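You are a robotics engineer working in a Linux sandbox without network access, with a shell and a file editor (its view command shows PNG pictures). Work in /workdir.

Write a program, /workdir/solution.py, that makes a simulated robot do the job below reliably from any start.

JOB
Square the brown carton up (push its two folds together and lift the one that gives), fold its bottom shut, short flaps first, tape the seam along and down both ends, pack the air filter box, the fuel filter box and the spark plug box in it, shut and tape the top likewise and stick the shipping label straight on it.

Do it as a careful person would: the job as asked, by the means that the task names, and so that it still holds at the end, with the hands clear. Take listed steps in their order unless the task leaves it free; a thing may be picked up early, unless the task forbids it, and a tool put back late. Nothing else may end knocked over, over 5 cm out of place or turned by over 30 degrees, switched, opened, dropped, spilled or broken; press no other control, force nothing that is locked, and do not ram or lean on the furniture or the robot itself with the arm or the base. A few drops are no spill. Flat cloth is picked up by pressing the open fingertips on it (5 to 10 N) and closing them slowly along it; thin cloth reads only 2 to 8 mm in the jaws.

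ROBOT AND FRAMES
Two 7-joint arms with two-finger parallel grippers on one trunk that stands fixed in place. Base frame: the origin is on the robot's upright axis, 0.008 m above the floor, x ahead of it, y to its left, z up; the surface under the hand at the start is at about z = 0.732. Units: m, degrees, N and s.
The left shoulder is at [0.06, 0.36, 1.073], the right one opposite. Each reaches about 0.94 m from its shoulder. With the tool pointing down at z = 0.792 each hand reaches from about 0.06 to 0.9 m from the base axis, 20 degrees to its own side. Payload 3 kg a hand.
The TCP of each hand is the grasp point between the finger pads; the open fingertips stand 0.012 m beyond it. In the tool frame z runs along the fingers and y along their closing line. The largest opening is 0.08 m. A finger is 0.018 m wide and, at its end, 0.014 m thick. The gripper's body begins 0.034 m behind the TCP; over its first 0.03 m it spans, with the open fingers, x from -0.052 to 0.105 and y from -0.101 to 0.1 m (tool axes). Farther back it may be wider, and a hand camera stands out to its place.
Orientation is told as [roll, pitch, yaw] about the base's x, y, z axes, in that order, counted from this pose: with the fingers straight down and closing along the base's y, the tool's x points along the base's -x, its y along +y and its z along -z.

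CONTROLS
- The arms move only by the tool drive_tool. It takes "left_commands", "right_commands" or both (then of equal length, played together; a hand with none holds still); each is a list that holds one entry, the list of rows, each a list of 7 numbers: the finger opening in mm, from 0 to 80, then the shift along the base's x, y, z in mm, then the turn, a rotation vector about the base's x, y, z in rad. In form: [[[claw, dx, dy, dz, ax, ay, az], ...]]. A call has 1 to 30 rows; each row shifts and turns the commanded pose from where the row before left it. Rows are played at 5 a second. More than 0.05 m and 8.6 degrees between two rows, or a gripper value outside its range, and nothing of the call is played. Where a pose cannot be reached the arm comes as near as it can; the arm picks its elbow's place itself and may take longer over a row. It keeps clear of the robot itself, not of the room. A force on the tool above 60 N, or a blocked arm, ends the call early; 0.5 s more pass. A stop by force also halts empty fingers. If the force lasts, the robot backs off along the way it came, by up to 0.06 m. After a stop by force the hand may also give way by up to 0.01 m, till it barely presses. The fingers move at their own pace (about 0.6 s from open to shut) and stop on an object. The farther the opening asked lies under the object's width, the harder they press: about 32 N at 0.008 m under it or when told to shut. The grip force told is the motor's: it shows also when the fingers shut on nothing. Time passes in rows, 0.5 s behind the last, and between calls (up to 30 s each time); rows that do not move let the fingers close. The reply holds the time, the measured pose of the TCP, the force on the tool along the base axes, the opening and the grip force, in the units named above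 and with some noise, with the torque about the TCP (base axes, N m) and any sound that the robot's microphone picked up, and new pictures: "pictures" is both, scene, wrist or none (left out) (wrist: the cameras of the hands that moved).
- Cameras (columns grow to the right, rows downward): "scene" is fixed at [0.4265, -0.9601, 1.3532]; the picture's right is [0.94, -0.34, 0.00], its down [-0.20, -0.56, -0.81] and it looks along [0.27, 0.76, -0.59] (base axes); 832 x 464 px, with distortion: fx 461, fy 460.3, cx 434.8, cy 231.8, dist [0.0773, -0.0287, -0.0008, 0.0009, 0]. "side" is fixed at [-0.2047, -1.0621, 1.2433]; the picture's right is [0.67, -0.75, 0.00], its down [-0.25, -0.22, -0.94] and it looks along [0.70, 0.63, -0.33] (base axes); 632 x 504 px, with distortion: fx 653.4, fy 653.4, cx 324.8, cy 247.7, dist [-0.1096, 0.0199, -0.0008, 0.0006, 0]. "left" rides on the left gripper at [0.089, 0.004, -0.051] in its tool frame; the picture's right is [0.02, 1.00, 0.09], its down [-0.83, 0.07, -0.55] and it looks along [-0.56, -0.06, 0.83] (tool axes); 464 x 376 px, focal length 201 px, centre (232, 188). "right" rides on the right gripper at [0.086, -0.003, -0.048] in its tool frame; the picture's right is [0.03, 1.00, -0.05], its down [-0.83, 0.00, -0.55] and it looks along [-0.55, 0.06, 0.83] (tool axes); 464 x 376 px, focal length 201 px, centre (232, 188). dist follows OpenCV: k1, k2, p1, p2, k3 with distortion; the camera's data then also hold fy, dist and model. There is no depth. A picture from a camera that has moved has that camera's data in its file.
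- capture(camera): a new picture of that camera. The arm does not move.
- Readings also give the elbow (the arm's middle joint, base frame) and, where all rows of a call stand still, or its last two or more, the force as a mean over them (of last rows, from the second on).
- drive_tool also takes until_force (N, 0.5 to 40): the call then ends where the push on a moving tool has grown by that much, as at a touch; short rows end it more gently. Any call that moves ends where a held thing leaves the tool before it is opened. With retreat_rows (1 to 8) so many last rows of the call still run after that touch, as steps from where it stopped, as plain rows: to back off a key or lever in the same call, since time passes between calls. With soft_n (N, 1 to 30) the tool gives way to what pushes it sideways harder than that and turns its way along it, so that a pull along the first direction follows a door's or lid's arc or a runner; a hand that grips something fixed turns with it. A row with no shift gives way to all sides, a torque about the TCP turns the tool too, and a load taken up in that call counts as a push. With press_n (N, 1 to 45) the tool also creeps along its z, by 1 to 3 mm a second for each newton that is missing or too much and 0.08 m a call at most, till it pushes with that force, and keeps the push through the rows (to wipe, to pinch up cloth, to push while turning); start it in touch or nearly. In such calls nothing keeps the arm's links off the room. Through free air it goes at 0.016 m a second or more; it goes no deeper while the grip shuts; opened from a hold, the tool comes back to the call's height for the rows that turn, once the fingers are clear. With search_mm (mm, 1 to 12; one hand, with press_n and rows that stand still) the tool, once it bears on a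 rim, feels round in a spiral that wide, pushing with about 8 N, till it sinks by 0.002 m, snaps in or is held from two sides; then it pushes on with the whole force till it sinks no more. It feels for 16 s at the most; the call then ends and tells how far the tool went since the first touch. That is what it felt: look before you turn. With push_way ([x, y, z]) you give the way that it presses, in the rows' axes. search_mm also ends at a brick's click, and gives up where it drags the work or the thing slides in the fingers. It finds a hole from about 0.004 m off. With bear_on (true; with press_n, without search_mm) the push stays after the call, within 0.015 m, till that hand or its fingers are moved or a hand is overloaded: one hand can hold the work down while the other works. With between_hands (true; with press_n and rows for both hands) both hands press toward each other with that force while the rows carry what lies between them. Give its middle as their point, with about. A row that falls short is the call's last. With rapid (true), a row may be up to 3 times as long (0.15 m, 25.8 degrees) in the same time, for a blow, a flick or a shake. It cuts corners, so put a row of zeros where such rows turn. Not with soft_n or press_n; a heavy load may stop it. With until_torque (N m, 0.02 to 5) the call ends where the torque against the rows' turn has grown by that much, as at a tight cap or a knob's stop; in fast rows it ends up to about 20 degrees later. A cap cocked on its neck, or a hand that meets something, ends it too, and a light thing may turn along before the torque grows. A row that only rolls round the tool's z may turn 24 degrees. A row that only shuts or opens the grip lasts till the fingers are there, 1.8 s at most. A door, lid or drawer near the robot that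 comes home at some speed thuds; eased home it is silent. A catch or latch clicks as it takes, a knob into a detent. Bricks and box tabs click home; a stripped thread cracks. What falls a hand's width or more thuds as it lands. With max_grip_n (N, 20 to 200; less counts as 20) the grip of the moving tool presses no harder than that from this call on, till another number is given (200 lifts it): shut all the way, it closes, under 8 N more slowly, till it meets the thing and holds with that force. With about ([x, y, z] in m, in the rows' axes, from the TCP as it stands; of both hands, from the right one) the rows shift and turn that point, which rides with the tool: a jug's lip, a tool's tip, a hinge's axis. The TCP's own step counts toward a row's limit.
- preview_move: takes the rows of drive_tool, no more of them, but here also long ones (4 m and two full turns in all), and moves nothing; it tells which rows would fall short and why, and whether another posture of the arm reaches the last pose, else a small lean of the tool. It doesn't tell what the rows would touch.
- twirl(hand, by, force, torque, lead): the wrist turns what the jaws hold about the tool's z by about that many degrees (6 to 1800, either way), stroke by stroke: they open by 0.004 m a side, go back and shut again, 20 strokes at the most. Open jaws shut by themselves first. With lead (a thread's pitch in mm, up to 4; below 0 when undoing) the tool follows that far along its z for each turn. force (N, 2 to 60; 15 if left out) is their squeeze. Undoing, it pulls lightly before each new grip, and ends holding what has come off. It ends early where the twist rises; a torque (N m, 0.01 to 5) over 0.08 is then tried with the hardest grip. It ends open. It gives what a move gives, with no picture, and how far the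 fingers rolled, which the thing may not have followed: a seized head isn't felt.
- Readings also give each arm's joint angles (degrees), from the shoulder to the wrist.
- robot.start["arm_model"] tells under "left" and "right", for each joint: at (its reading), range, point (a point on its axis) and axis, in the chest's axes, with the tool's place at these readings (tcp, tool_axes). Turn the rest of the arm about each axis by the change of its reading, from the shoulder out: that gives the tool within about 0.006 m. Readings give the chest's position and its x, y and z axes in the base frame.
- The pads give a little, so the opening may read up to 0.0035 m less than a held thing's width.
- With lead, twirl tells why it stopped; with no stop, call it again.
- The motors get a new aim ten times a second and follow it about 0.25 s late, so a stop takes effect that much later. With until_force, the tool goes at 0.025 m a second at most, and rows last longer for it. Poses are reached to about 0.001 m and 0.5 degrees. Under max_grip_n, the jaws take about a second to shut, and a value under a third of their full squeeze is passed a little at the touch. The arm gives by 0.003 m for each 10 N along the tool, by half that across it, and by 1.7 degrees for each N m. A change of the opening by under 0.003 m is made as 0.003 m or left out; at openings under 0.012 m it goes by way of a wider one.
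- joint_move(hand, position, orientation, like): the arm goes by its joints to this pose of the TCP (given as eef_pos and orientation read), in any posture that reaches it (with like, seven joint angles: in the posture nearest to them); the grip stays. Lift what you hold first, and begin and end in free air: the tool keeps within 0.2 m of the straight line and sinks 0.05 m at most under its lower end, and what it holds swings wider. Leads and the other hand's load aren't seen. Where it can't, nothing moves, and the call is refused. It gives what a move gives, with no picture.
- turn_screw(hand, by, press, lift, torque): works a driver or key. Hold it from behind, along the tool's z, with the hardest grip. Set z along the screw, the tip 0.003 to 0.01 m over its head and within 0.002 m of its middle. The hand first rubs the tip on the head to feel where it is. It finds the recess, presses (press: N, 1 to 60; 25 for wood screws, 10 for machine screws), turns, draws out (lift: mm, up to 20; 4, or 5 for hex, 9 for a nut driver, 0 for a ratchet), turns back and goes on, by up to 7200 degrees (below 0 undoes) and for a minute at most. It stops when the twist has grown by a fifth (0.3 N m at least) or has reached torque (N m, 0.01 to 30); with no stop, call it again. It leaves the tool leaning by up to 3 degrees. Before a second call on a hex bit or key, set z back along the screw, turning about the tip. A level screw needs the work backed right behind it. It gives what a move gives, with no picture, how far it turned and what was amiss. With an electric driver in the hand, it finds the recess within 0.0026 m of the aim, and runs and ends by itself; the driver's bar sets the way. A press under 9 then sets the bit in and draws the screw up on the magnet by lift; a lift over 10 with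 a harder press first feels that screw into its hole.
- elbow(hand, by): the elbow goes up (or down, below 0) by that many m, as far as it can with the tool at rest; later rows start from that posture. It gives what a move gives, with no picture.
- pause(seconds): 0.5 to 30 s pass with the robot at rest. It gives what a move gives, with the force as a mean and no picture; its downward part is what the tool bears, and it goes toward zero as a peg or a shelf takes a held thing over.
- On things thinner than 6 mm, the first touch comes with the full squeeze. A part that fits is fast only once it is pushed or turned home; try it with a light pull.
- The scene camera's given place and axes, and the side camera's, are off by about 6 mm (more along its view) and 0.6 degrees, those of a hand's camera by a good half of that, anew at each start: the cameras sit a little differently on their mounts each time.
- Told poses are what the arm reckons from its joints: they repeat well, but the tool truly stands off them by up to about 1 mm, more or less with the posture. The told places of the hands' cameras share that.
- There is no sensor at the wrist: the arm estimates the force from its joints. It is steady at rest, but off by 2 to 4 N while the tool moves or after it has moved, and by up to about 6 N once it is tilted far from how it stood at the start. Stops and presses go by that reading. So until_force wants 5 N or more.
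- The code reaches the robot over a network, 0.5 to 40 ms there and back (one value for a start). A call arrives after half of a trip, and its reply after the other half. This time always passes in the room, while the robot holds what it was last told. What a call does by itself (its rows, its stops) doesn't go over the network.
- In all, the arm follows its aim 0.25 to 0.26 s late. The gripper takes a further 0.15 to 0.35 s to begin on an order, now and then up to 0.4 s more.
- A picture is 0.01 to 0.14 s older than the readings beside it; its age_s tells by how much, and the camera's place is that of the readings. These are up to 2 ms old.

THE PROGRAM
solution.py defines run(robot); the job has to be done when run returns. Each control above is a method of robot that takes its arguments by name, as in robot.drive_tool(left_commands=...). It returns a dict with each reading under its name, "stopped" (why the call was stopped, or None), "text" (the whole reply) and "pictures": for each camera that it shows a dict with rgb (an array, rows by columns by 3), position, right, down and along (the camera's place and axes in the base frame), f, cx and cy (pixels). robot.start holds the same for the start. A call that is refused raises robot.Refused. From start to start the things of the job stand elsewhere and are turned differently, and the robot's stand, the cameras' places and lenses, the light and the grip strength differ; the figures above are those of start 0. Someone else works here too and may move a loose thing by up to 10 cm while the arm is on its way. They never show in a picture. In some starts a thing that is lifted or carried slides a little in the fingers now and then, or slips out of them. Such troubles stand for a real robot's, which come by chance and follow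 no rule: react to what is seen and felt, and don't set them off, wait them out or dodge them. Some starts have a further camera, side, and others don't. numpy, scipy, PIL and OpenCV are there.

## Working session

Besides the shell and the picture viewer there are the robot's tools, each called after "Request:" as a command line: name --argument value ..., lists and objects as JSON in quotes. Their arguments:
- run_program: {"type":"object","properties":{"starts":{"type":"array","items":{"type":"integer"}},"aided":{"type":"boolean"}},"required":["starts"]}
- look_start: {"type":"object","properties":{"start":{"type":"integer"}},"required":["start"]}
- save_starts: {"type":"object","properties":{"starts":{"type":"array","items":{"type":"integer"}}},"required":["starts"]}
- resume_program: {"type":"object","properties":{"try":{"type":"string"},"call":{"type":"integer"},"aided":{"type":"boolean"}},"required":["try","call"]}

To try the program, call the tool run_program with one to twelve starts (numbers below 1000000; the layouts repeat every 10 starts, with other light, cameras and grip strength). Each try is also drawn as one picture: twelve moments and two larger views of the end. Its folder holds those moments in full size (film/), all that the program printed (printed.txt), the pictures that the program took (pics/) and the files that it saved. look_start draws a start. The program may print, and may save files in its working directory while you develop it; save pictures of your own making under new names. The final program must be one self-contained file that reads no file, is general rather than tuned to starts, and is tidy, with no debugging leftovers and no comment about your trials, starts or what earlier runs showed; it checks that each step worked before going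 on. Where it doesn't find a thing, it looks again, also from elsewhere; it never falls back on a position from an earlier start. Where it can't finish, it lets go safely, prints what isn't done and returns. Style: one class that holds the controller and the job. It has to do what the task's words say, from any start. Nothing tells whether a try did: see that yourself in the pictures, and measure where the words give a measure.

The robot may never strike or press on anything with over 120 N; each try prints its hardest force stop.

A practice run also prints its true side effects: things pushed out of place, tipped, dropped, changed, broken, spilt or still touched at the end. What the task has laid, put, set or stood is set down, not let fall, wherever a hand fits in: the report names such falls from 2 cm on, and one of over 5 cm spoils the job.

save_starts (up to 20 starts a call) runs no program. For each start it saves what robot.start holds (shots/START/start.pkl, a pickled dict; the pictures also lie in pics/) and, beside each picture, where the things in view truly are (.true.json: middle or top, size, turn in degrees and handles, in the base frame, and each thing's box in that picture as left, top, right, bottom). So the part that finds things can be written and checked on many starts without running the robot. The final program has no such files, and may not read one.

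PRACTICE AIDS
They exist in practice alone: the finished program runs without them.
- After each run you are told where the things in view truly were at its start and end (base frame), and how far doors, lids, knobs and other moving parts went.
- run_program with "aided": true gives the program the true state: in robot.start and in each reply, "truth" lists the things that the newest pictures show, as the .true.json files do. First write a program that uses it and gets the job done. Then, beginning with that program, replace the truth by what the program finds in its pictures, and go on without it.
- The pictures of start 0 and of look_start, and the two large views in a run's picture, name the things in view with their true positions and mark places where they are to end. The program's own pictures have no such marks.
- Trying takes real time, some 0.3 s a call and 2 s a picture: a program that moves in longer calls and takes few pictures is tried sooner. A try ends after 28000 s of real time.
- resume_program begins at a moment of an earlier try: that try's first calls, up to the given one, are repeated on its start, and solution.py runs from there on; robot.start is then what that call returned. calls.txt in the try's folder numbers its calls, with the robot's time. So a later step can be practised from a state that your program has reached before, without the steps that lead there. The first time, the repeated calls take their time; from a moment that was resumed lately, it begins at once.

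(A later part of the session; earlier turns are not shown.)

```bash
cd /workdir && ./rp.py 100_start34 314 333 q 2>&1 | cut -c1-230; cat rp.py; cat dev/off.py; ls runs/100_start34/film | head -20
```

```text
315 drive L[0.752 0.295 0.799][ 0 27 88] F[1 4 1] g71.1/0 q[-6 48  8 89 29 48 67] 
316 drive L[0.752 0.294 0.771][ 0 27 88] F[1 1 3] g49.1/0 q[-6 52  8 88 29 46 66] 
317 drive L[0.752 0.295 0.769][ 0 27 88] F[0 3 1] g33.0/0 q[-6 52  8 88 30 46 66] 
318 drive L[0.752 0.295 0.769][ 0 27 88] F[-1  4  1] g27.9/0 q[-6 52  8 88 30 46 66] 
319 drive L[0.752 0.295 0.769][ 0 27 88] F[-1  4  1] g33.0/0 q[-6 52  8 88 30 46 66] 
320 drive L[0.752 0.295 0.769][ 0 27 88] F[-1  4  1] g27.3/2 q[-6 52  8 87 30 46 66] 
321 drive L[0.752 0.295 0.769][ 0 27 88] F[-1  3  1] g33.2/0 q[-6 52  8 87 30 46 66] 
322 drive L[0.752 0.295 0.769][ 0 27 88] F[-1  3  1] g26.8/4 q[-6 52  8 88 30 46 66] 
323 drive L[0.752 0.295 0.793][ 0 27 88] F[1 4 0] g26.8/4 q[-6 49  8 89 29 48 67] 
324 joint R[ 0.45 -0.42  1.04][0 0 0] F[ 0  1 -1] g80.1/0 q[ -7 -25  -2 149  -1  56  -8] 
325 drive L[0.752 0.295 0.984][ 0 27 88] F[0 4 0] g26.8/4 q[-6 31  6 89 27 64 75] 
326 drive L[ 0.654 -0.026  0.949][ 0 27 79] F[ 0  2 -1] g26.8/4 q[17 33 14 95 25 48 90] 
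328 drive L[ 0.654 -0.029  0.949][ 0 27 79] F[-2  2 -1] g26.8/4 q[17 33 14 95 25 48 90] 
329 drive L[ 0.618 -0.022  0.784][31 24 92] F[0 0 1] g27.1/4 q[17 57 13 76 24 69 99] 
330 drive L[ 0.618 -0.022  0.784][31 24 92] F[0 0 2] g38.1/0 q[17 57 13 76 24 69 99] 
331 drive L[ 0.654 -0.029  0.836][ 0 27 79] F[ 1  2 -1] g38.1/0 q[17 44 15 94 26 38 86] 
332 drive L[ 0.654 -0.029  0.949][ 0 27 79] F[1 2 1] g80.1/0 q[17 33 14 95 25 48 91] 
#!/usr/bin/env python3
# rp.py RUN a b : replies of calls a..b
import sys,glob,pickle,numpy as np
np.set_printoptions(precision=3,suppress=True,linewidth=200)
f=open(glob.glob(f'/workdir/runs/{sys.argv[1]}*')[0]+'/replies.pkl','rb'); a,b=map(int,sys.argv[2:4]); last={}
while True:
    try: n,c,r=pickle.load(f)
    except EOFError: break
    if isinstance(r,str) or 'left_eef_pos' not in r: continue
    if a<=n<=b and c!='capture':
        print(n,c[:5],*[f"{h[0].upper()}{np.array(r[h+'_eef_pos'])}{np.round(r[h+'_orientation']).astype(int)} F{np.round(r[h+'_ft_force']).astype(int)} g{r[h+'_finger_gap']*1000:.1f}/{r[h+'_grasp_force']:.0f}"+(f" q{np.round(r[h+'_joint angles']).astype(int)}" if len(sys.argv)>4 else '') for h in('left','right') if n==a or np.abs(np.r_[r[h+'_eef_pos'],r[h+'_finger_gap']]-np.r_[last[h+'_eef_pos'],last[h+'_finger_gap']]).max()>0.0008],(r['stopped'] or '')[:50],*[l for l in r['text'].splitlines() if 'heard' in l])
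    last=r
import glob,pickle,json,sys,time,types
exec(''.join(open(f).read() for f in sorted(glob.glob('/workdir/src/*.py'))))
np.set_printoptions(precision=3,suppress=True,linewidth=170)
def save(n,im): cv2.imwrite(f'/workdir/pics/{n}.png',np.ascontiguousarray(im[...,::-1]))
def packer(s=0): return CartonPacker(types.SimpleNamespace(start=pickle.load(open(f'/workdir/shots/{s}/start.pkl','rb'))))
def draw(view,boxes,colour,im=None,k=2):
    im=cv2.resize(view['rgb'],None,fx=k,fy=k,interpolation=cv2.INTER_CUBIC) if im is None else im
    for b in boxes:
        for a,c in EDGES:
            P=b[0]+np.array([a,c])*b[2]@b[1].T
            if ((P-view['camera'][0])@view['camera'][1][:,2]).min()>0.01:
                p=((project(view,P)+0.5)*k-0.5).round().astype(int); cv2.line(im,p[0].tolist(),p[1].tolist(),(255,0,255),1)
    if colour:
        for p in outline_matches(view,boxes,colour,3)[2]: cv2.circle(im,((p+0.5)*k-0.5).round().astype(int).tolist(),1,(0,255,0),-1)
    return im
def sheet(ims,cols):
    ims=list(ims)+[0*ims[0]]*(-len(ims)%cols); return np.vstack([np.hstack(ims[i:i+cols]) for i in range(0,len(ims),cols)])
T=pickle.load(open('/workdir/dev/truth.pkl','rb'))
def old_views(s):
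    j=packer(s); V=[]
    for h in HANDS:
        p0=j.robot.start['pictures'][h]; j.mount[h]=within(inverse(j.pose(h)),(p0['position'],aim(p0['along'],p0['right'])))
        p=pickle.load(open(f'/workdir/runs/003_start{s}/{h[0]}.pkl','rb')); told=(p['position'],aim(p['along'],p['right']))
        V.append(j.developed(dict(p,hand=h,told=told,tool=within(told,inverse(j.mount[h])),gap=0.08,other=np.radians([-60,-20,0,90,0,90,0]))))
    j.table=T[s]['brown carton']['foot_top_z'][0]
    return j,V
def true_pose(th,n):
    t=th.get({'carton':'brown carton','gun':'red tape gun','label':'shipping label','board':'leaflet'}.get(n,n))
    return t and [*(t['handles'][0] if n=='gun' else t['centre'])[:2],t['yaw']+90*(n in('label','board'))]
def state(run,step):
    j=CartonPacker.__new__(CartonPacker); j.dir=glob.glob(f'/workdir/runs/{run}*')[0]; j.__dict__.update(pickle.load(open(f'{j.dir}/step{step}.pkl','rb'))); j.forms.update({n:j.forms[n][:1] for n in GOODS}); return j
def vw(j,n): return j.developed(pickle.load(open(f'{j.dir}/v{n}.pkl','rb')))
00_0s.png
01_32s.png
02_61s.png
03_102s.png
04_130s.png
05_164s.png
06_209s.png
07_290s.png
08_367s.png
09_548s.png
10_685s.png
11_815s.png
```

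View /workdir/runs/100_start35/film.png

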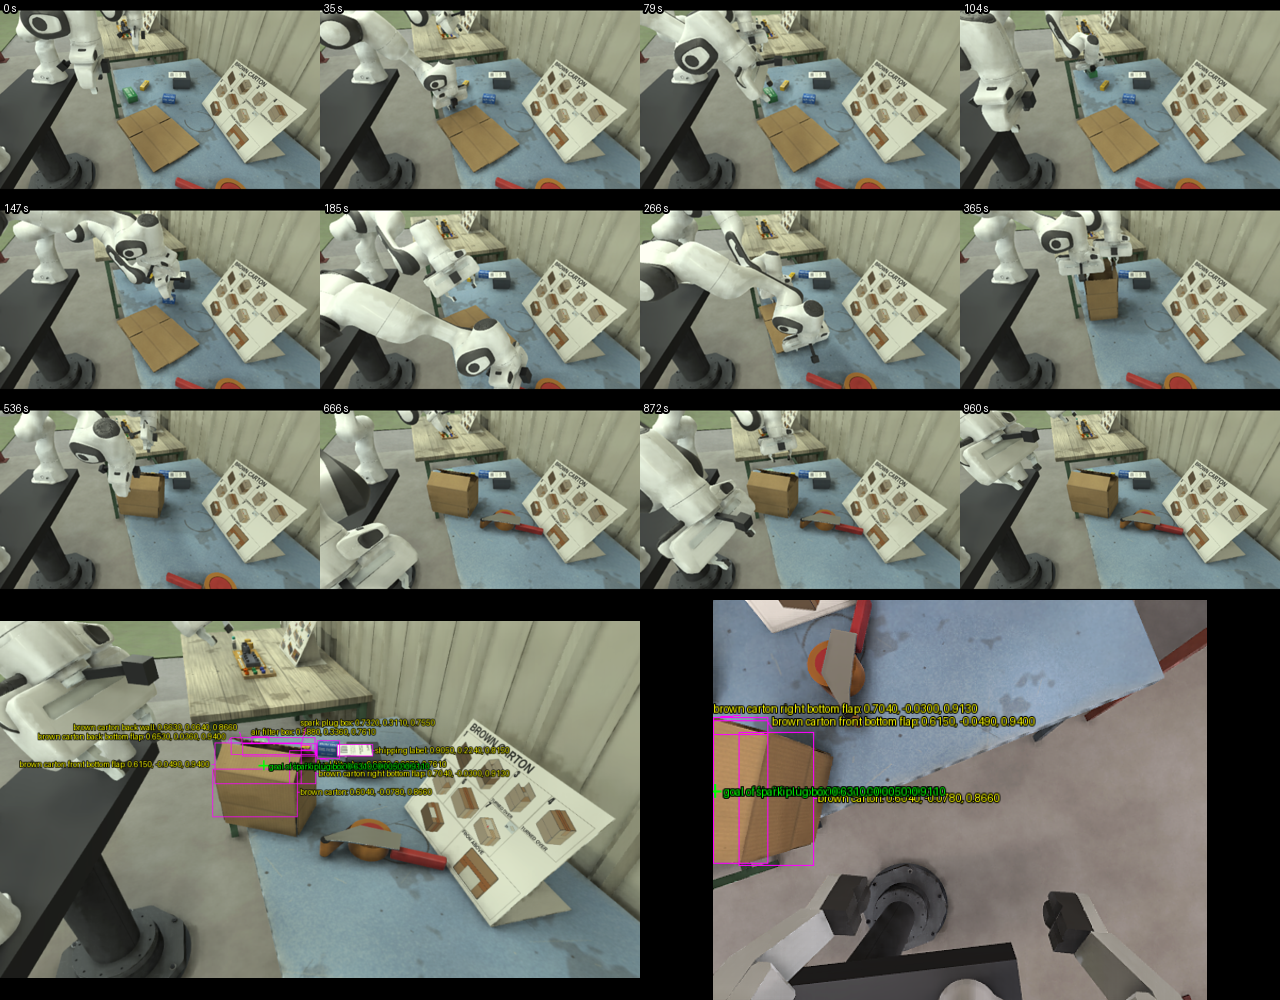

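```bash
cd /workdir && ./rp.py 100_start35 249 256 q | cut -c1-200; echo; ./rp.py 100_start39 248 266 q | cut -c1-200; echo; ./rp.py 100_start37 241 250 q | cut -c1-200
```

```text
250 drive R[ 0.855 -0.516  0.799][  0  -8 -28] F[-1  0  1] g61.9/0 q[-10  68  -2  53  -1  52  18] 
251 drive R[ 0.855 -0.516  0.768][  0  -8 -28] F[-2  0  1] g58.7/0 q[-10  71  -2  51  -1  50  18] 
252 drive R[ 0.854 -0.516  0.768][  0  -8 -28] F[-2  0  2] g22.0/62 q[-10  71  -2  51  -1  50  18] 
253 drive R[ 0.853 -0.516  0.793][  0  -8 -28] F[-1  1 -3] g22.0/62 q[-10  68  -2  53  -1  52  18] 
254 drive R[ 0.874 -0.065  1.191][ -35   80 -138] F[4 0 0] g0.0/42 q[-4 56 33 46 57 58 94] stopped in row 29 (right hand): the held thing lef heard: thud
255 drive L[0.45  0.42  1.101][0 0 0] F[ 1 -2 -1] g79.9/0 q[ -4 -29  -5 143  -2  66  -7] 
256 drive R[ 0.874 -0.065  1.191][ -35   80 -138] F[ 2 -1  0] g20.2/0 q[-4 56 33 46 57 58 94] 

249 drive R[ 0.736 -0.502  0.797][ 0 -8 22] F[-1 -1  2] g60.0/0 q[-11  44  -1  98  10  32 -42] 
250 drive R[ 0.736 -0.502  0.768][ 0 -8 22] F[ 0 -1  3] g60.0/0 q[-11  47  -1  97  10  30 -42] 
251 drive R[ 0.735 -0.503  0.768][ 0 -8 22] F[-1 -2  3] g22.1/28 q[-11  47  -1  97  10  30 -42] 
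252 drive R[ 0.735 -0.502  0.792][ 0 -8 22] F[-2  0 -4] g22.1/28 q[-11  44  -1  98  10  32 -42] 
253 drive R[ 0.861 -0.107  1.19 ][ -35   80 -130] F[-2 -3 -2] g22.1/28 q[-4 58 22 40 64 74 93] 
254 joint L[0.6   0.025 1.072][  5 -26 -67] F[-1  1 -1] g79.8/0 q[ 23   5   8 120  20  32 -50] 
256 joint L[ 0.527 -0.066  1.066][  5 -29 -13] F[ 0  1 -1] g79.8/0 q[ 40   6   5 118 -33  37  57] 
258 joint L[ 0.659 -0.084  1.156][  6 -50 -11] F[-2  1 -2] g79.8/0 q[ 40  17  -1  98 -53  33  68] 
260 drive L[ 0.628 -0.083  1.202][  6 -50 -11] F[-1  0 -2] g79.8/0 q[ 41  10   0 100 -51  37  66] 
261 drive R[ 0.857 -0.145  1.216][ -37   80 -132] F[-2 -1 -5] g22.1/28 q[-7 54 22 42 65 77 94] 
262 drive R[ 0.731 -0.503  0.899][  0 -38  22] F[-1  0 -3] g22.1/28 q[-30  31  20 112  58  14 -91] 
263 drive R[ 0.732 -0.504  0.8  ][  0 -39  22] F[-1  0 -2] g22.1/28 q[ -35   46   28  105   68    6 -108] 
264 drive R[ 0.732 -0.504  0.77 ][  0 -40  22] F[0 1 0] g22.1/28 q[ -36   51   30  102   74    4 -118] 
265 drive R[ 0.732 -0.504  0.77 ][  0 -40  22] F[0 1 1] g60.0/0 q[ -36   51   30  102   74    4 -117] 
266 drive R[ 0.717 -0.509  0.86 ][  0 -39  22] F[0 1 1] g80.0/0 q[ -33   35   24  112   66   11 -102] 

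242 drive R[ 0.85  -0.483  0.796][ 0 -8 47] F[3 1 1] g60.0/0 q[-12  67   3  54   5  55 -60] 
243 drive R[ 0.85  -0.482  0.766][ 0 -8 47] F[2 0 1] g60.0/0 q[-12  71   3  50   5  54 -60] 
244 drive R[ 0.85  -0.482  0.766][ 0 -8 47] F[2 0 1] g22.1/43 q[-12  71   3  50   5  54 -60] 
245 drive R[ 0.85  -0.483  0.791][ 0 -8 47] F[ 1 -2 -5] g22.1/42 q[-12  68   3  52   4  56 -60] 
246 drive L[ 0.716 -0.19   1.068][ 16 -27 -74] F[ 1 -2 -1] g79.9/0 q[ 40  45   0  62   0  42 -30] 
247 drive R[ 0.846 -0.486  0.851][ 0 -8 47] F[ 2 -2 -4] g22.1/43 q[-12  60   4  58   4  57 -60] 
248 drive R[ 0.85  -0.482  0.796][ 0 -8 47] F[ 1 -2 -4] g22.1/43 q[-12  67   4  54   4  55 -60] 
249 drive R[ 0.85  -0.483  0.766][ 0 -8 47] F[ 2 -2 -2] g22.1/43 q[-12  71   4  51   4  54 -60] 
250 drive R[ 0.85  -0.482  0.765][ 0 -8 47] F[ 1 -2  1] g60.0/0 q[-12  71   4  51   4  54 -60] 
```

```bash
cd /workdir && cat src/c_vision.py
```

```text
# ---------------------------------------------------------------- shapes, as lists of boxes

def level_frame(x, y, yaw, z):
    return np.array([x, y, z]), joint_turn(np.radians(yaw), 2)


def place_of(frame):
    return np.r_[frame[0][:2], heading(frame[1][:, 0])]


def carton_tube(angle, upper, lower):
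    """Walls and flaps round the z axis. The flaps' angles go: long at -y, short at +x, long at +y, short at -x."""
    ahead = np.array([cos(angle), sin(angle), 0])
    corner, panels = -LENGTH / 2 * X - WIDTH / 2 * ahead, []
    for i, (along, size) in enumerate(((X, LENGTH), (ahead, WIDTH), (-X, LENGTH), (-ahead, WIDTH))):
        out, crease = np.array([along[1], -along[0], 0]), SHORT_CREASE if i % 2 else LONG_CREASE
        middle = corner + size / 2 * along + CARD / 2 * out
        panels.append((middle, np.array([along, out, Z]).T, np.array([size / 2, CARD / 2, crease])))
        for up, folded in ((Z, upper[i]), (-Z, lower[i])):
            span, face = cos(folded) * up - sin(folded) * out, cos(folded) * out + sin(folded) * up
            panels.append((middle + crease * up + FLAP / 2 * span, np.array([along, face, span]).T,
                           np.array([size / 2 - 0.003 * (i % 2), CARD / 2, FLAP / 2])))
        corner = corner + size * along
    return panels


def lying_carton(angle):
    frame = WIDTH / 2 * (cos(angle) * X + sin(angle) * Z) + CARD * Z, turn(X, 90)
    return [within(frame, panel) for panel in carton_tube(angle, [0] * 4, [0] * 4)]


def standing_carton(middle, angle, flaps):
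    """The height of its middle tells how it stands: on its open top flaps, on its far end or on its bottom."""
    frame = middle * Z, turn(Y, 90 * (middle == ON_END))
    return [within(frame, panel) for panel in carton_tube(angle, flaps, [90 * (middle == LID)] * 4)]


def block(size, x=0.0, y=0.0, base=0.0):
    return np.array([x, y, base + size[2] / 2]), np.eye(3), np.array(size) / 2


def drum(middle, radius, half, count=8):
    size = np.array([radius, radius * np.tan(np.pi / 2 / count), half])
    return [(middle, turn(Z, 180 * i / count), size) for i in range(count)]


GUN_HANDLE = block((0.126, 0.0215, 0.028), 0.005, base=GUN_HEIGHT - 0.014)
GUN_RED_PARTS = [GUN_HANDLE, *drum(GUN_ROLL + 0.0232 * Z, 0.0377, 0.0002)]
GUN_TAPE = [*drum(GUN_ROLL, 0.054, 0.024), *drum(GUN_ROLLER, ROLLER_RADIUS, 0.024, 4),
            (np.array([0.2017, 0.009, GUN_HEIGHT]), turn(Z, -63), np.array([0.05, 0.0003, 0.024]))]
GUN_BODY = [GUN_HANDLE, block((0.09, 0.05, 0.058), 0.205, -0.02),
            *[(GUN_ROLL, turn(Z, a), np.array([0.056, 0.023, GUN_HEIGHT])) for a in range(0, 180, 45)]]
GUN_ON_EDGE = np.array([0, GUN_HEIGHT, 0.042]), turn(X, 90)
LABEL_SHEET, HANGING_LABEL = block(LABEL + 0.0002 * Z), block((0.08, LABEL[1], 0.1), -0.017, base=-0.1)
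WAITING_LABEL = shifted(LABEL_SHEET, (FEEDER[2] - 0.0005) * Z)
FEEDER_BODY = block(FEEDER, LABEL_OVERHANG)
LABEL_PLACE = 0.025 * Y + 2 * LID * Z, np.eye(3)
PEELING_ROOM = block((0.17, 0.07, 0.1), -LABEL[0] / 2 - 0.085)
BOARD_FACE = within((0 * X, turn(Y, 30)), block((0.004, 0.42, 0.32)))
FLAT_CARTON = block((LENGTH + WIDTH, 2 * ON_FLAPS, 0.012), WIDTH / 2)


# ---------------------------------------------------------------- the room that work takes
# Each is told by its outermost poses, the spheres round what is moved, and the box that the table has to bear.

def squaring_work():
    folds = {'left': [at_fold(-1, 15, x, 0.0035) for x in (-0.145, -0.1)],
             'right': [at_fold(1, 15, 0.28, 0.007)] + [at_lifted_fold(angle, 0, 0) for angle in (50, 90, 135)]}
    clamp = clamping_paths(X, ON_END, [(ON_SIDE * Z, 20, 0.03), (ON_SIDE * Z, 20, -0.01), (0.17 * Z, 0, 0)])
    return joined(folds, clamp), filled(block((0.49, 2 * ON_FLAPS, 0.03), 0.02)), block((LENGTH + WIDTH, 0.17, 0), WIDTH / 2)


def closing_work():
    paths = [clamping_paths(-Y, ON_SIDE, [(ON_FLAPS * Z, 45, 0.03), (0.185 * Z, 0, 0), (ON_END * Z, -45, 0.03),
                                          (ON_END * Z - 0.035 * X, 60, 0.03), (0.087 * Z, -30, 0.03)])]
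    crosswise = 0 * X, turn(Z, -QUARTER_TURN)
    paths.append(placed(crosswise, clamping_paths(X, ON_END, [(0.17 * Z, -50, 0), (ON_FLAPS * Z, -70, 0.03)])))
    pinch = pinching_paths(ON_FLAPS, (0, 0), 0, 0)
    paths += [pinch, placed(crosswise, pinch)]
    stowing = shifted(packing_poses('spark plug box', 'left', 0.01, 0)[-1], 0.012 * X)
    paths.append({'left': [within(stowing, box_grip(GOODS['spark plug box'], 1))]})
    room = [within((0 * X, turn(Z, -yaw)), block((2 * ON_END, 2 * ON_SIDE, 0.02), base=0.03)) for yaw in np.linspace(0, QUARTER_TURN, 4)]
    for middle in (ON_FLAPS, LID):
        guns = [gun_at(middle, *stage) for stage in ((0.15, 0.03, 96), (0.145, -0.05, 96), (0.02, 0.009, 96), (-0.05, 0.006, 40),
                                                     (-0.131, 0, 40), (-0.122, -0.045, 40), (-0.15, -0.045, 58))]
        room += [within(guns[1], box) for box in GUN_BODY[1:3]]
        paths += [long_flap_paths(middle, [(-0.012, 0.09, 20), pulling_out(85), (0.09, 0.018, 45), pushing_in(100)]),
                  short_flap_paths(middle, [(0, 0.085, 0.008), (0, 0.05, 0.008), (90, 0.03, 0), (160, 0.03, 0)]),
                  {'right': [within(gun, gun_grip()) for gun in guns], 'left': [on_lid(middle, -0.08, 0, 0), on_lid(middle, 0.04, 0.05, 0, 26)]}]
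    return joined(*paths), np.vstack([filled(box) for box in room]), block((LENGTH, WIDTH, 0))


def labelling_work():
    paths = placed(LABEL_PLACE, {hand: [*laying_path(SIDE[hand]), pressing(0.04 * X, 0, 0, 0)] for hand in HANDS})
    return paths, filled(block((LENGTH, WIDTH, 0.05))), block((LENGTH, WIDTH, 0))


# ---------------------------------------------------------------- pictures
# A view is a picture with its camera's pose, its tones (warmth, greenness, lightness) and the mask of
# what the robot doesn't hide. Maps lie on the table's plane.

CELL = 0.004
GRID = np.stack(np.meshgrid(np.arange(0.3, 1.3, CELL), np.arange(-1.2, 0.7, CELL), [0.0], indexing='ij'), -1)[:, :, 0]
CORNERS = np.array(list(itertools.product((-1.0, 1.0), repeat=3)))
EDGES = [(a, b) for a, b in itertools.combinations(CORNERS, 2) if (a != b).sum() == 1]


def camera_pose(picture):
    return np.array(picture['position']), aim(picture['along'], np.array(picture['right']))


def project(view, points):
    local = (points - view['camera'][0]) @ view['camera'][1]
    pixels = local[..., :2] / np.maximum(local[..., 2:], 0.005) * view['f'] + [view['cx'] - 0.5, view['cy'] - 0.5]
    return np.clip(pixels, -9000, 9000)


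def sample(image, pixels, outside=0):
    flat = pixels.astype(np.float32).reshape(len(pixels), -1, 2)
    values = cv2.remap(image, flat, None, cv2.INTER_LINEAR, borderValue=outside)
    return values.reshape(pixels.shape[:-1] + image.shape[2:])


def corners(box):
    return box[0] + CORNERS * box[2] @ box[1].T


def rays_meet(eye, rays, boxes, reach=np.inf):
    met = np.zeros(rays.shape[:-1], bool)
    for middle, axes, half in boxes:
        origin, way = (eye - middle) @ axes, rays @ axes + 1e-12
        a, b = (-half - origin) / way, (half - origin) / way
        met |= np.maximum(np.minimum(a, b).max(-1), 0) < np.minimum(np.maximum(a, b).min(-1), reach)
    return met


def covered(view, pixels, boxes):
    """Which pixels the boxes cover."""
    rays = np.column_stack([(pixels - [view['cx'] - 0.5, view['cy'] - 0.5]) / view['f'], np.ones(len(pixels))])
    return rays_meet(view['camera'][0], rays @ view['camera'][1].T, boxes)


def in_sight(view, points):
    """Which points have none of the view's screens between them and the camera."""
    return ~rays_meet(view['camera'][0], points - view['camera'][0], view.get('screens', ()), 0.98)


def tones(rgb):
    red, green, blue = np.log(cv2.GaussianBlur(rgb.astype(np.float32), (0, 0), 0.8) + 6).transpose(2, 0, 1)
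    return np.dstack([red - blue, green - (red + blue) / 2, (red + green + blue) / 3])


def above(value, limit, width):
    return np.clip(0.5 + (value - limit) / width, 0, 1)


def likeness(view, colour):
    """How much each pixel looks like a colour, from 0 to 1."""
    warm, green, light = view['tones'].transpose(2, 0, 1)
    tests = {
        'table': lambda: above(-0.1, warm, 0.14) * above(light, -0.6, 0.2),
        'card': lambda: above(warm, 0.38, 0.2) * above(green, -0.22, 0.1),
        'tape': lambda: above(warm, 0.83, 0.2),
        'red': lambda: above(warm, 0.45, 0.3) * above(-0.22, green, 0.15),
        'white': lambda: above(light, 0.1, 0.3) * above(0.4, np.abs(warm - 0.1), 0.15),
        'pale': lambda: above(warm, -0.08, 0.14) * above(0.45, warm, 0.15) * above(light, -0.4, 0.3),
        'dark': lambda: above(-0.3, light, 0.3) * above(0.45, np.abs(warm + 0.1), 0.15),
        'spark plug box': lambda: above(warm, 0.5, 0.3) * above(green - 0.12 * warm, 0.105, 0.12) * above(light, -1.15, 0.4),
        'air filter box': lambda: above(0.3, warm, 0.2) * above(green, 0.26, 0.15),
        'fuel filter box': lambda: above(-0.6, warm + 0.7 * green, 0.25),
    }
    return tests[colour]().astype(np.float32)


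def unhidden(view, other_arm):
    """The mask of the pixels that neither the camera's own hand nor the other arm hides."""
    mask = np.ones(view['rgb'].shape[:2], np.uint8)
    half = view['gap'] / 2
    parts = [corners(block((0.056, 0.21, 0.02), base=-0.055))]
    for side in (-1, 1):
        tip = corners(block((0.019, 0.015, 0.022), y=side * (half + 0.007), base=-0.01))
        parts.append(np.vstack([tip, corners(block((0.024, 0.022, 0.016), y=side * (half + 0.017), base=-0.04))]))
    for part in parts:
        pixels = project(view, view['tool'][0] + part @ view['tool'][1].T)
        cv2.fillConvexPoly(mask, cv2.convexHull(pixels.astype(np.int32)), 0)
    for sphere in other_arm:
        offset = sphere[:3] - view['camera'][0]
        depth = offset @ view['camera'][1][:, 2]
        if depth > 0.45 * np.linalg.norm(offset):
            radius = 1.15 * view['f'] * sphere[3] * np.linalg.norm(offset) / depth ** 2
            cv2.circle(mask, project(view, sphere[:3]).astype(int).tolist(), int(radius), 0, -1)
    return cv2.erode(mask, np.ones((15, 15), np.uint8)).astype(np.float32)


def footprints(views, colour, levels):
    """A map from -1 to 1 of where the colour shows at all the given levels; 0 where nothing is seen."""
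    total, count = 0, 0
    for view in views:
        like = cv2.morphologyEx(likeness(view, colour), cv2.MORPH_CLOSE, np.ones((5, 5), np.uint8))
        pixels = [project(view, GRID + level * Z) for level in levels]
        seen = np.min([sample(view['free'], p) for p in pixels], axis=0)
        seen[seen > 0] *= in_sight(view, GRID[seen > 0] + levels[0] * Z)
        total = total + seen * (2 * np.min([sample(like, p) for p in pixels], axis=0) - 1)
        count = count + seen
    return (total / np.maximum(count, 1)).astype(np.float32)


def stencil(boxes, yaw, grow=0.0):
    """The boxes' footprint, turned and grown, as a map round their frame's origin."""
    reach = int(max(np.linalg.norm(corners(box)[:, :2], axis=1).max() for box in boxes) / CELL) + 9
    cells = np.stack(np.meshgrid(*[np.arange(-reach, reach + 1) * CELL] * 2, [0], indexing='ij'), -1)[:, :, 0]
    cells = cells @ turn(Z, yaw)
    inside = [(np.abs((cells - middle * LEVEL) @ axes) <= half + grow)[..., :2].all(-1) for middle, axes, half in boxes]
    return np.any(inside, axis=0).astype(np.float32)


def mean_under(chart, weights):
    return cv2.filter2D(chart, -1, weights / weights.sum(), borderType=cv2.BORDER_CONSTANT)


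def stands_out(chart, boxes, yaw):
    """For each place on a map, how well the boxes' footprint fits there, up to 1."""
    inside = stencil(boxes, yaw)
    return (mean_under(chart, inside) - mean_under(chart, stencil(boxes, yaw, 0.016) - inside)) / 2


def best_place(score, yaws):
    """The x, y and yaw where a map that depends on the yaw is highest, and its value there."""
    charts = np.array([score(yaw) for yaw in yaws])
    k, i, j = np.unravel_index(charts.argmax(), charts.shape)
    return [*GRID[i, j, :2], yaws[k]], charts[k, i, j]


def outline_points(boxes, owner, local):
    middles, axes, halves = (np.array(part)[owner] for part in zip(*boxes))
    return middles + np.einsum('nij,nj->ni', axes, local * halves)


def outline_matches(view, boxes, colour, reach):
    """Points on the boxes' outline with the picture's nearest fitting edge, and how many points are in view."""
    owner, local, ahead = [], [], []
    for (i, box), (a, b) in itertools.product(enumerate(boxes), EDGES):
        count = int(np.linalg.norm((b - a) * box[2]) / 0.006)
        for share in (np.arange(count) + 0.5) / max(count, 1):
            owner.append(i)
            local.append(a + (b - a) * share)
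            ahead.append(a + (b - a) * (share + 0.001))
    owner, local = np.array(owner * 2), np.array(local * 2)
    pixels = project(view, outline_points(boxes, owner, local))
    normal = unit(project(view, outline_points(boxes, owner, np.array(ahead * 2))) - pixels + 1e-9)[:, ::-1] * [1, -1]
    normal[len(normal) // 2:] *= -1
    keep = np.minimum(sample(view['free'], pixels - 3 * normal), sample(view['free'], pixels + 3 * normal)) > 0.99
    keep &= in_sight(view, outline_points(boxes, owner, local))
    for offset, wanted in ((0.05, False), (3, False), (-2, True)):
        keep[keep] = covered(view, (pixels + offset * normal)[keep], boxes) == wanted
    owner, local, pixels, normal = owner[keep], local[keep], pixels[keep], normal[keep]
    if not keep.any():
        return owner, local, pixels, normal, 0
    steps = np.arange(-reach - 3, reach + 3.1, 0.5)
    lines = pixels[:, None] + steps[:, None] * normal[:, None]
    aside = normal[:, None, ::-1] * [1, -1]
    profile = np.mean([sample(view['smooth'], lines + k * aside) for k in (-1, 0, 1)], axis=0)
    slope = np.linalg.norm(ndimage.gaussian_filter1d(profile, 1.2, axis=1, order=1), axis=-1)
    like = sample(likeness(view, colour), lines)
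    drop = np.roll(like, 5, axis=1) - np.roll(like, -5, axis=1)
    peak = (slope >= np.roll(slope, 1, axis=1)) & (slope > np.roll(slope, -1, axis=1)) & (np.abs(steps) <= reach)
    merit = peak * (drop > 0.3) * (sample(view['free'], lines) > 0.99) * drop * slope / (1 + (steps / reach) ** 2)
    rows = np.flatnonzero(merit.max(1) > 0)
    best = merit[rows].argmax(1)
    before, at, after = (slope[rows, best + k] for k in (-1, 0, 1))
    found = steps[best] + 0.25 * (before - after) / (before - 2 * at + after - 1e-9)
    return owner[rows], local[rows], pixels[rows] + found[:, None] * normal[rows], normal[rows], len(pixels)


def corrected(told, error):
    return within(told, (error[:3], Rotation.from_rotvec(error[3:]).as_matrix()))


def fit_outline(views, shape, colour, guess, spread, reaches=(12, 7, 4, 3), camera=None):
    """Fits shape(values), a list of boxes, to the views; camera(view, values) may move their cameras too.

    Returns the values and the share of the outline that was found.
    """
    guess, spread = np.array(guess, float), np.array(spread, float)

    def seen(scaled):
        values = guess + scaled * spread
        return shape(values), [dict(view, camera=camera(view, values)) if camera else view for view in views]

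    def misses(scaled):
        boxes, moved = seen(scaled)
        return np.concatenate([((project(view, outline_points(boxes, owner, local)) - pixels) * normal).sum(1)
                               for view, (owner, local, pixels, normal, _) in zip(moved, matches)])

    scaled = np.zeros(len(guess))
    for reach in reaches:
        boxes, moved = seen(scaled)
        matches = [outline_matches(view, boxes, colour, reach) for view in moved]
        miss = misses(scaled)
        slopes = np.array([(misses(scaled + 0.001 * e) - miss) / 0.001 for e in np.eye(len(guess))]).T
        change = 0 * scaled
        for softness in np.geomspace(reach, reach / 4, 6):
            weighted = slopes.T / (1 + ((miss + slopes @ change) / softness) ** 2) ** 2 / 4
            change = -np.linalg.solve(weighted @ slopes + np.eye(len(guess)), weighted @ miss + scaled)
        scaled = scaled + change
    share = (np.abs(misses(scaled)) < 2).sum() / max(sum(match[-1] for match in matches), 15)
    return guess + scaled * spread, share
```

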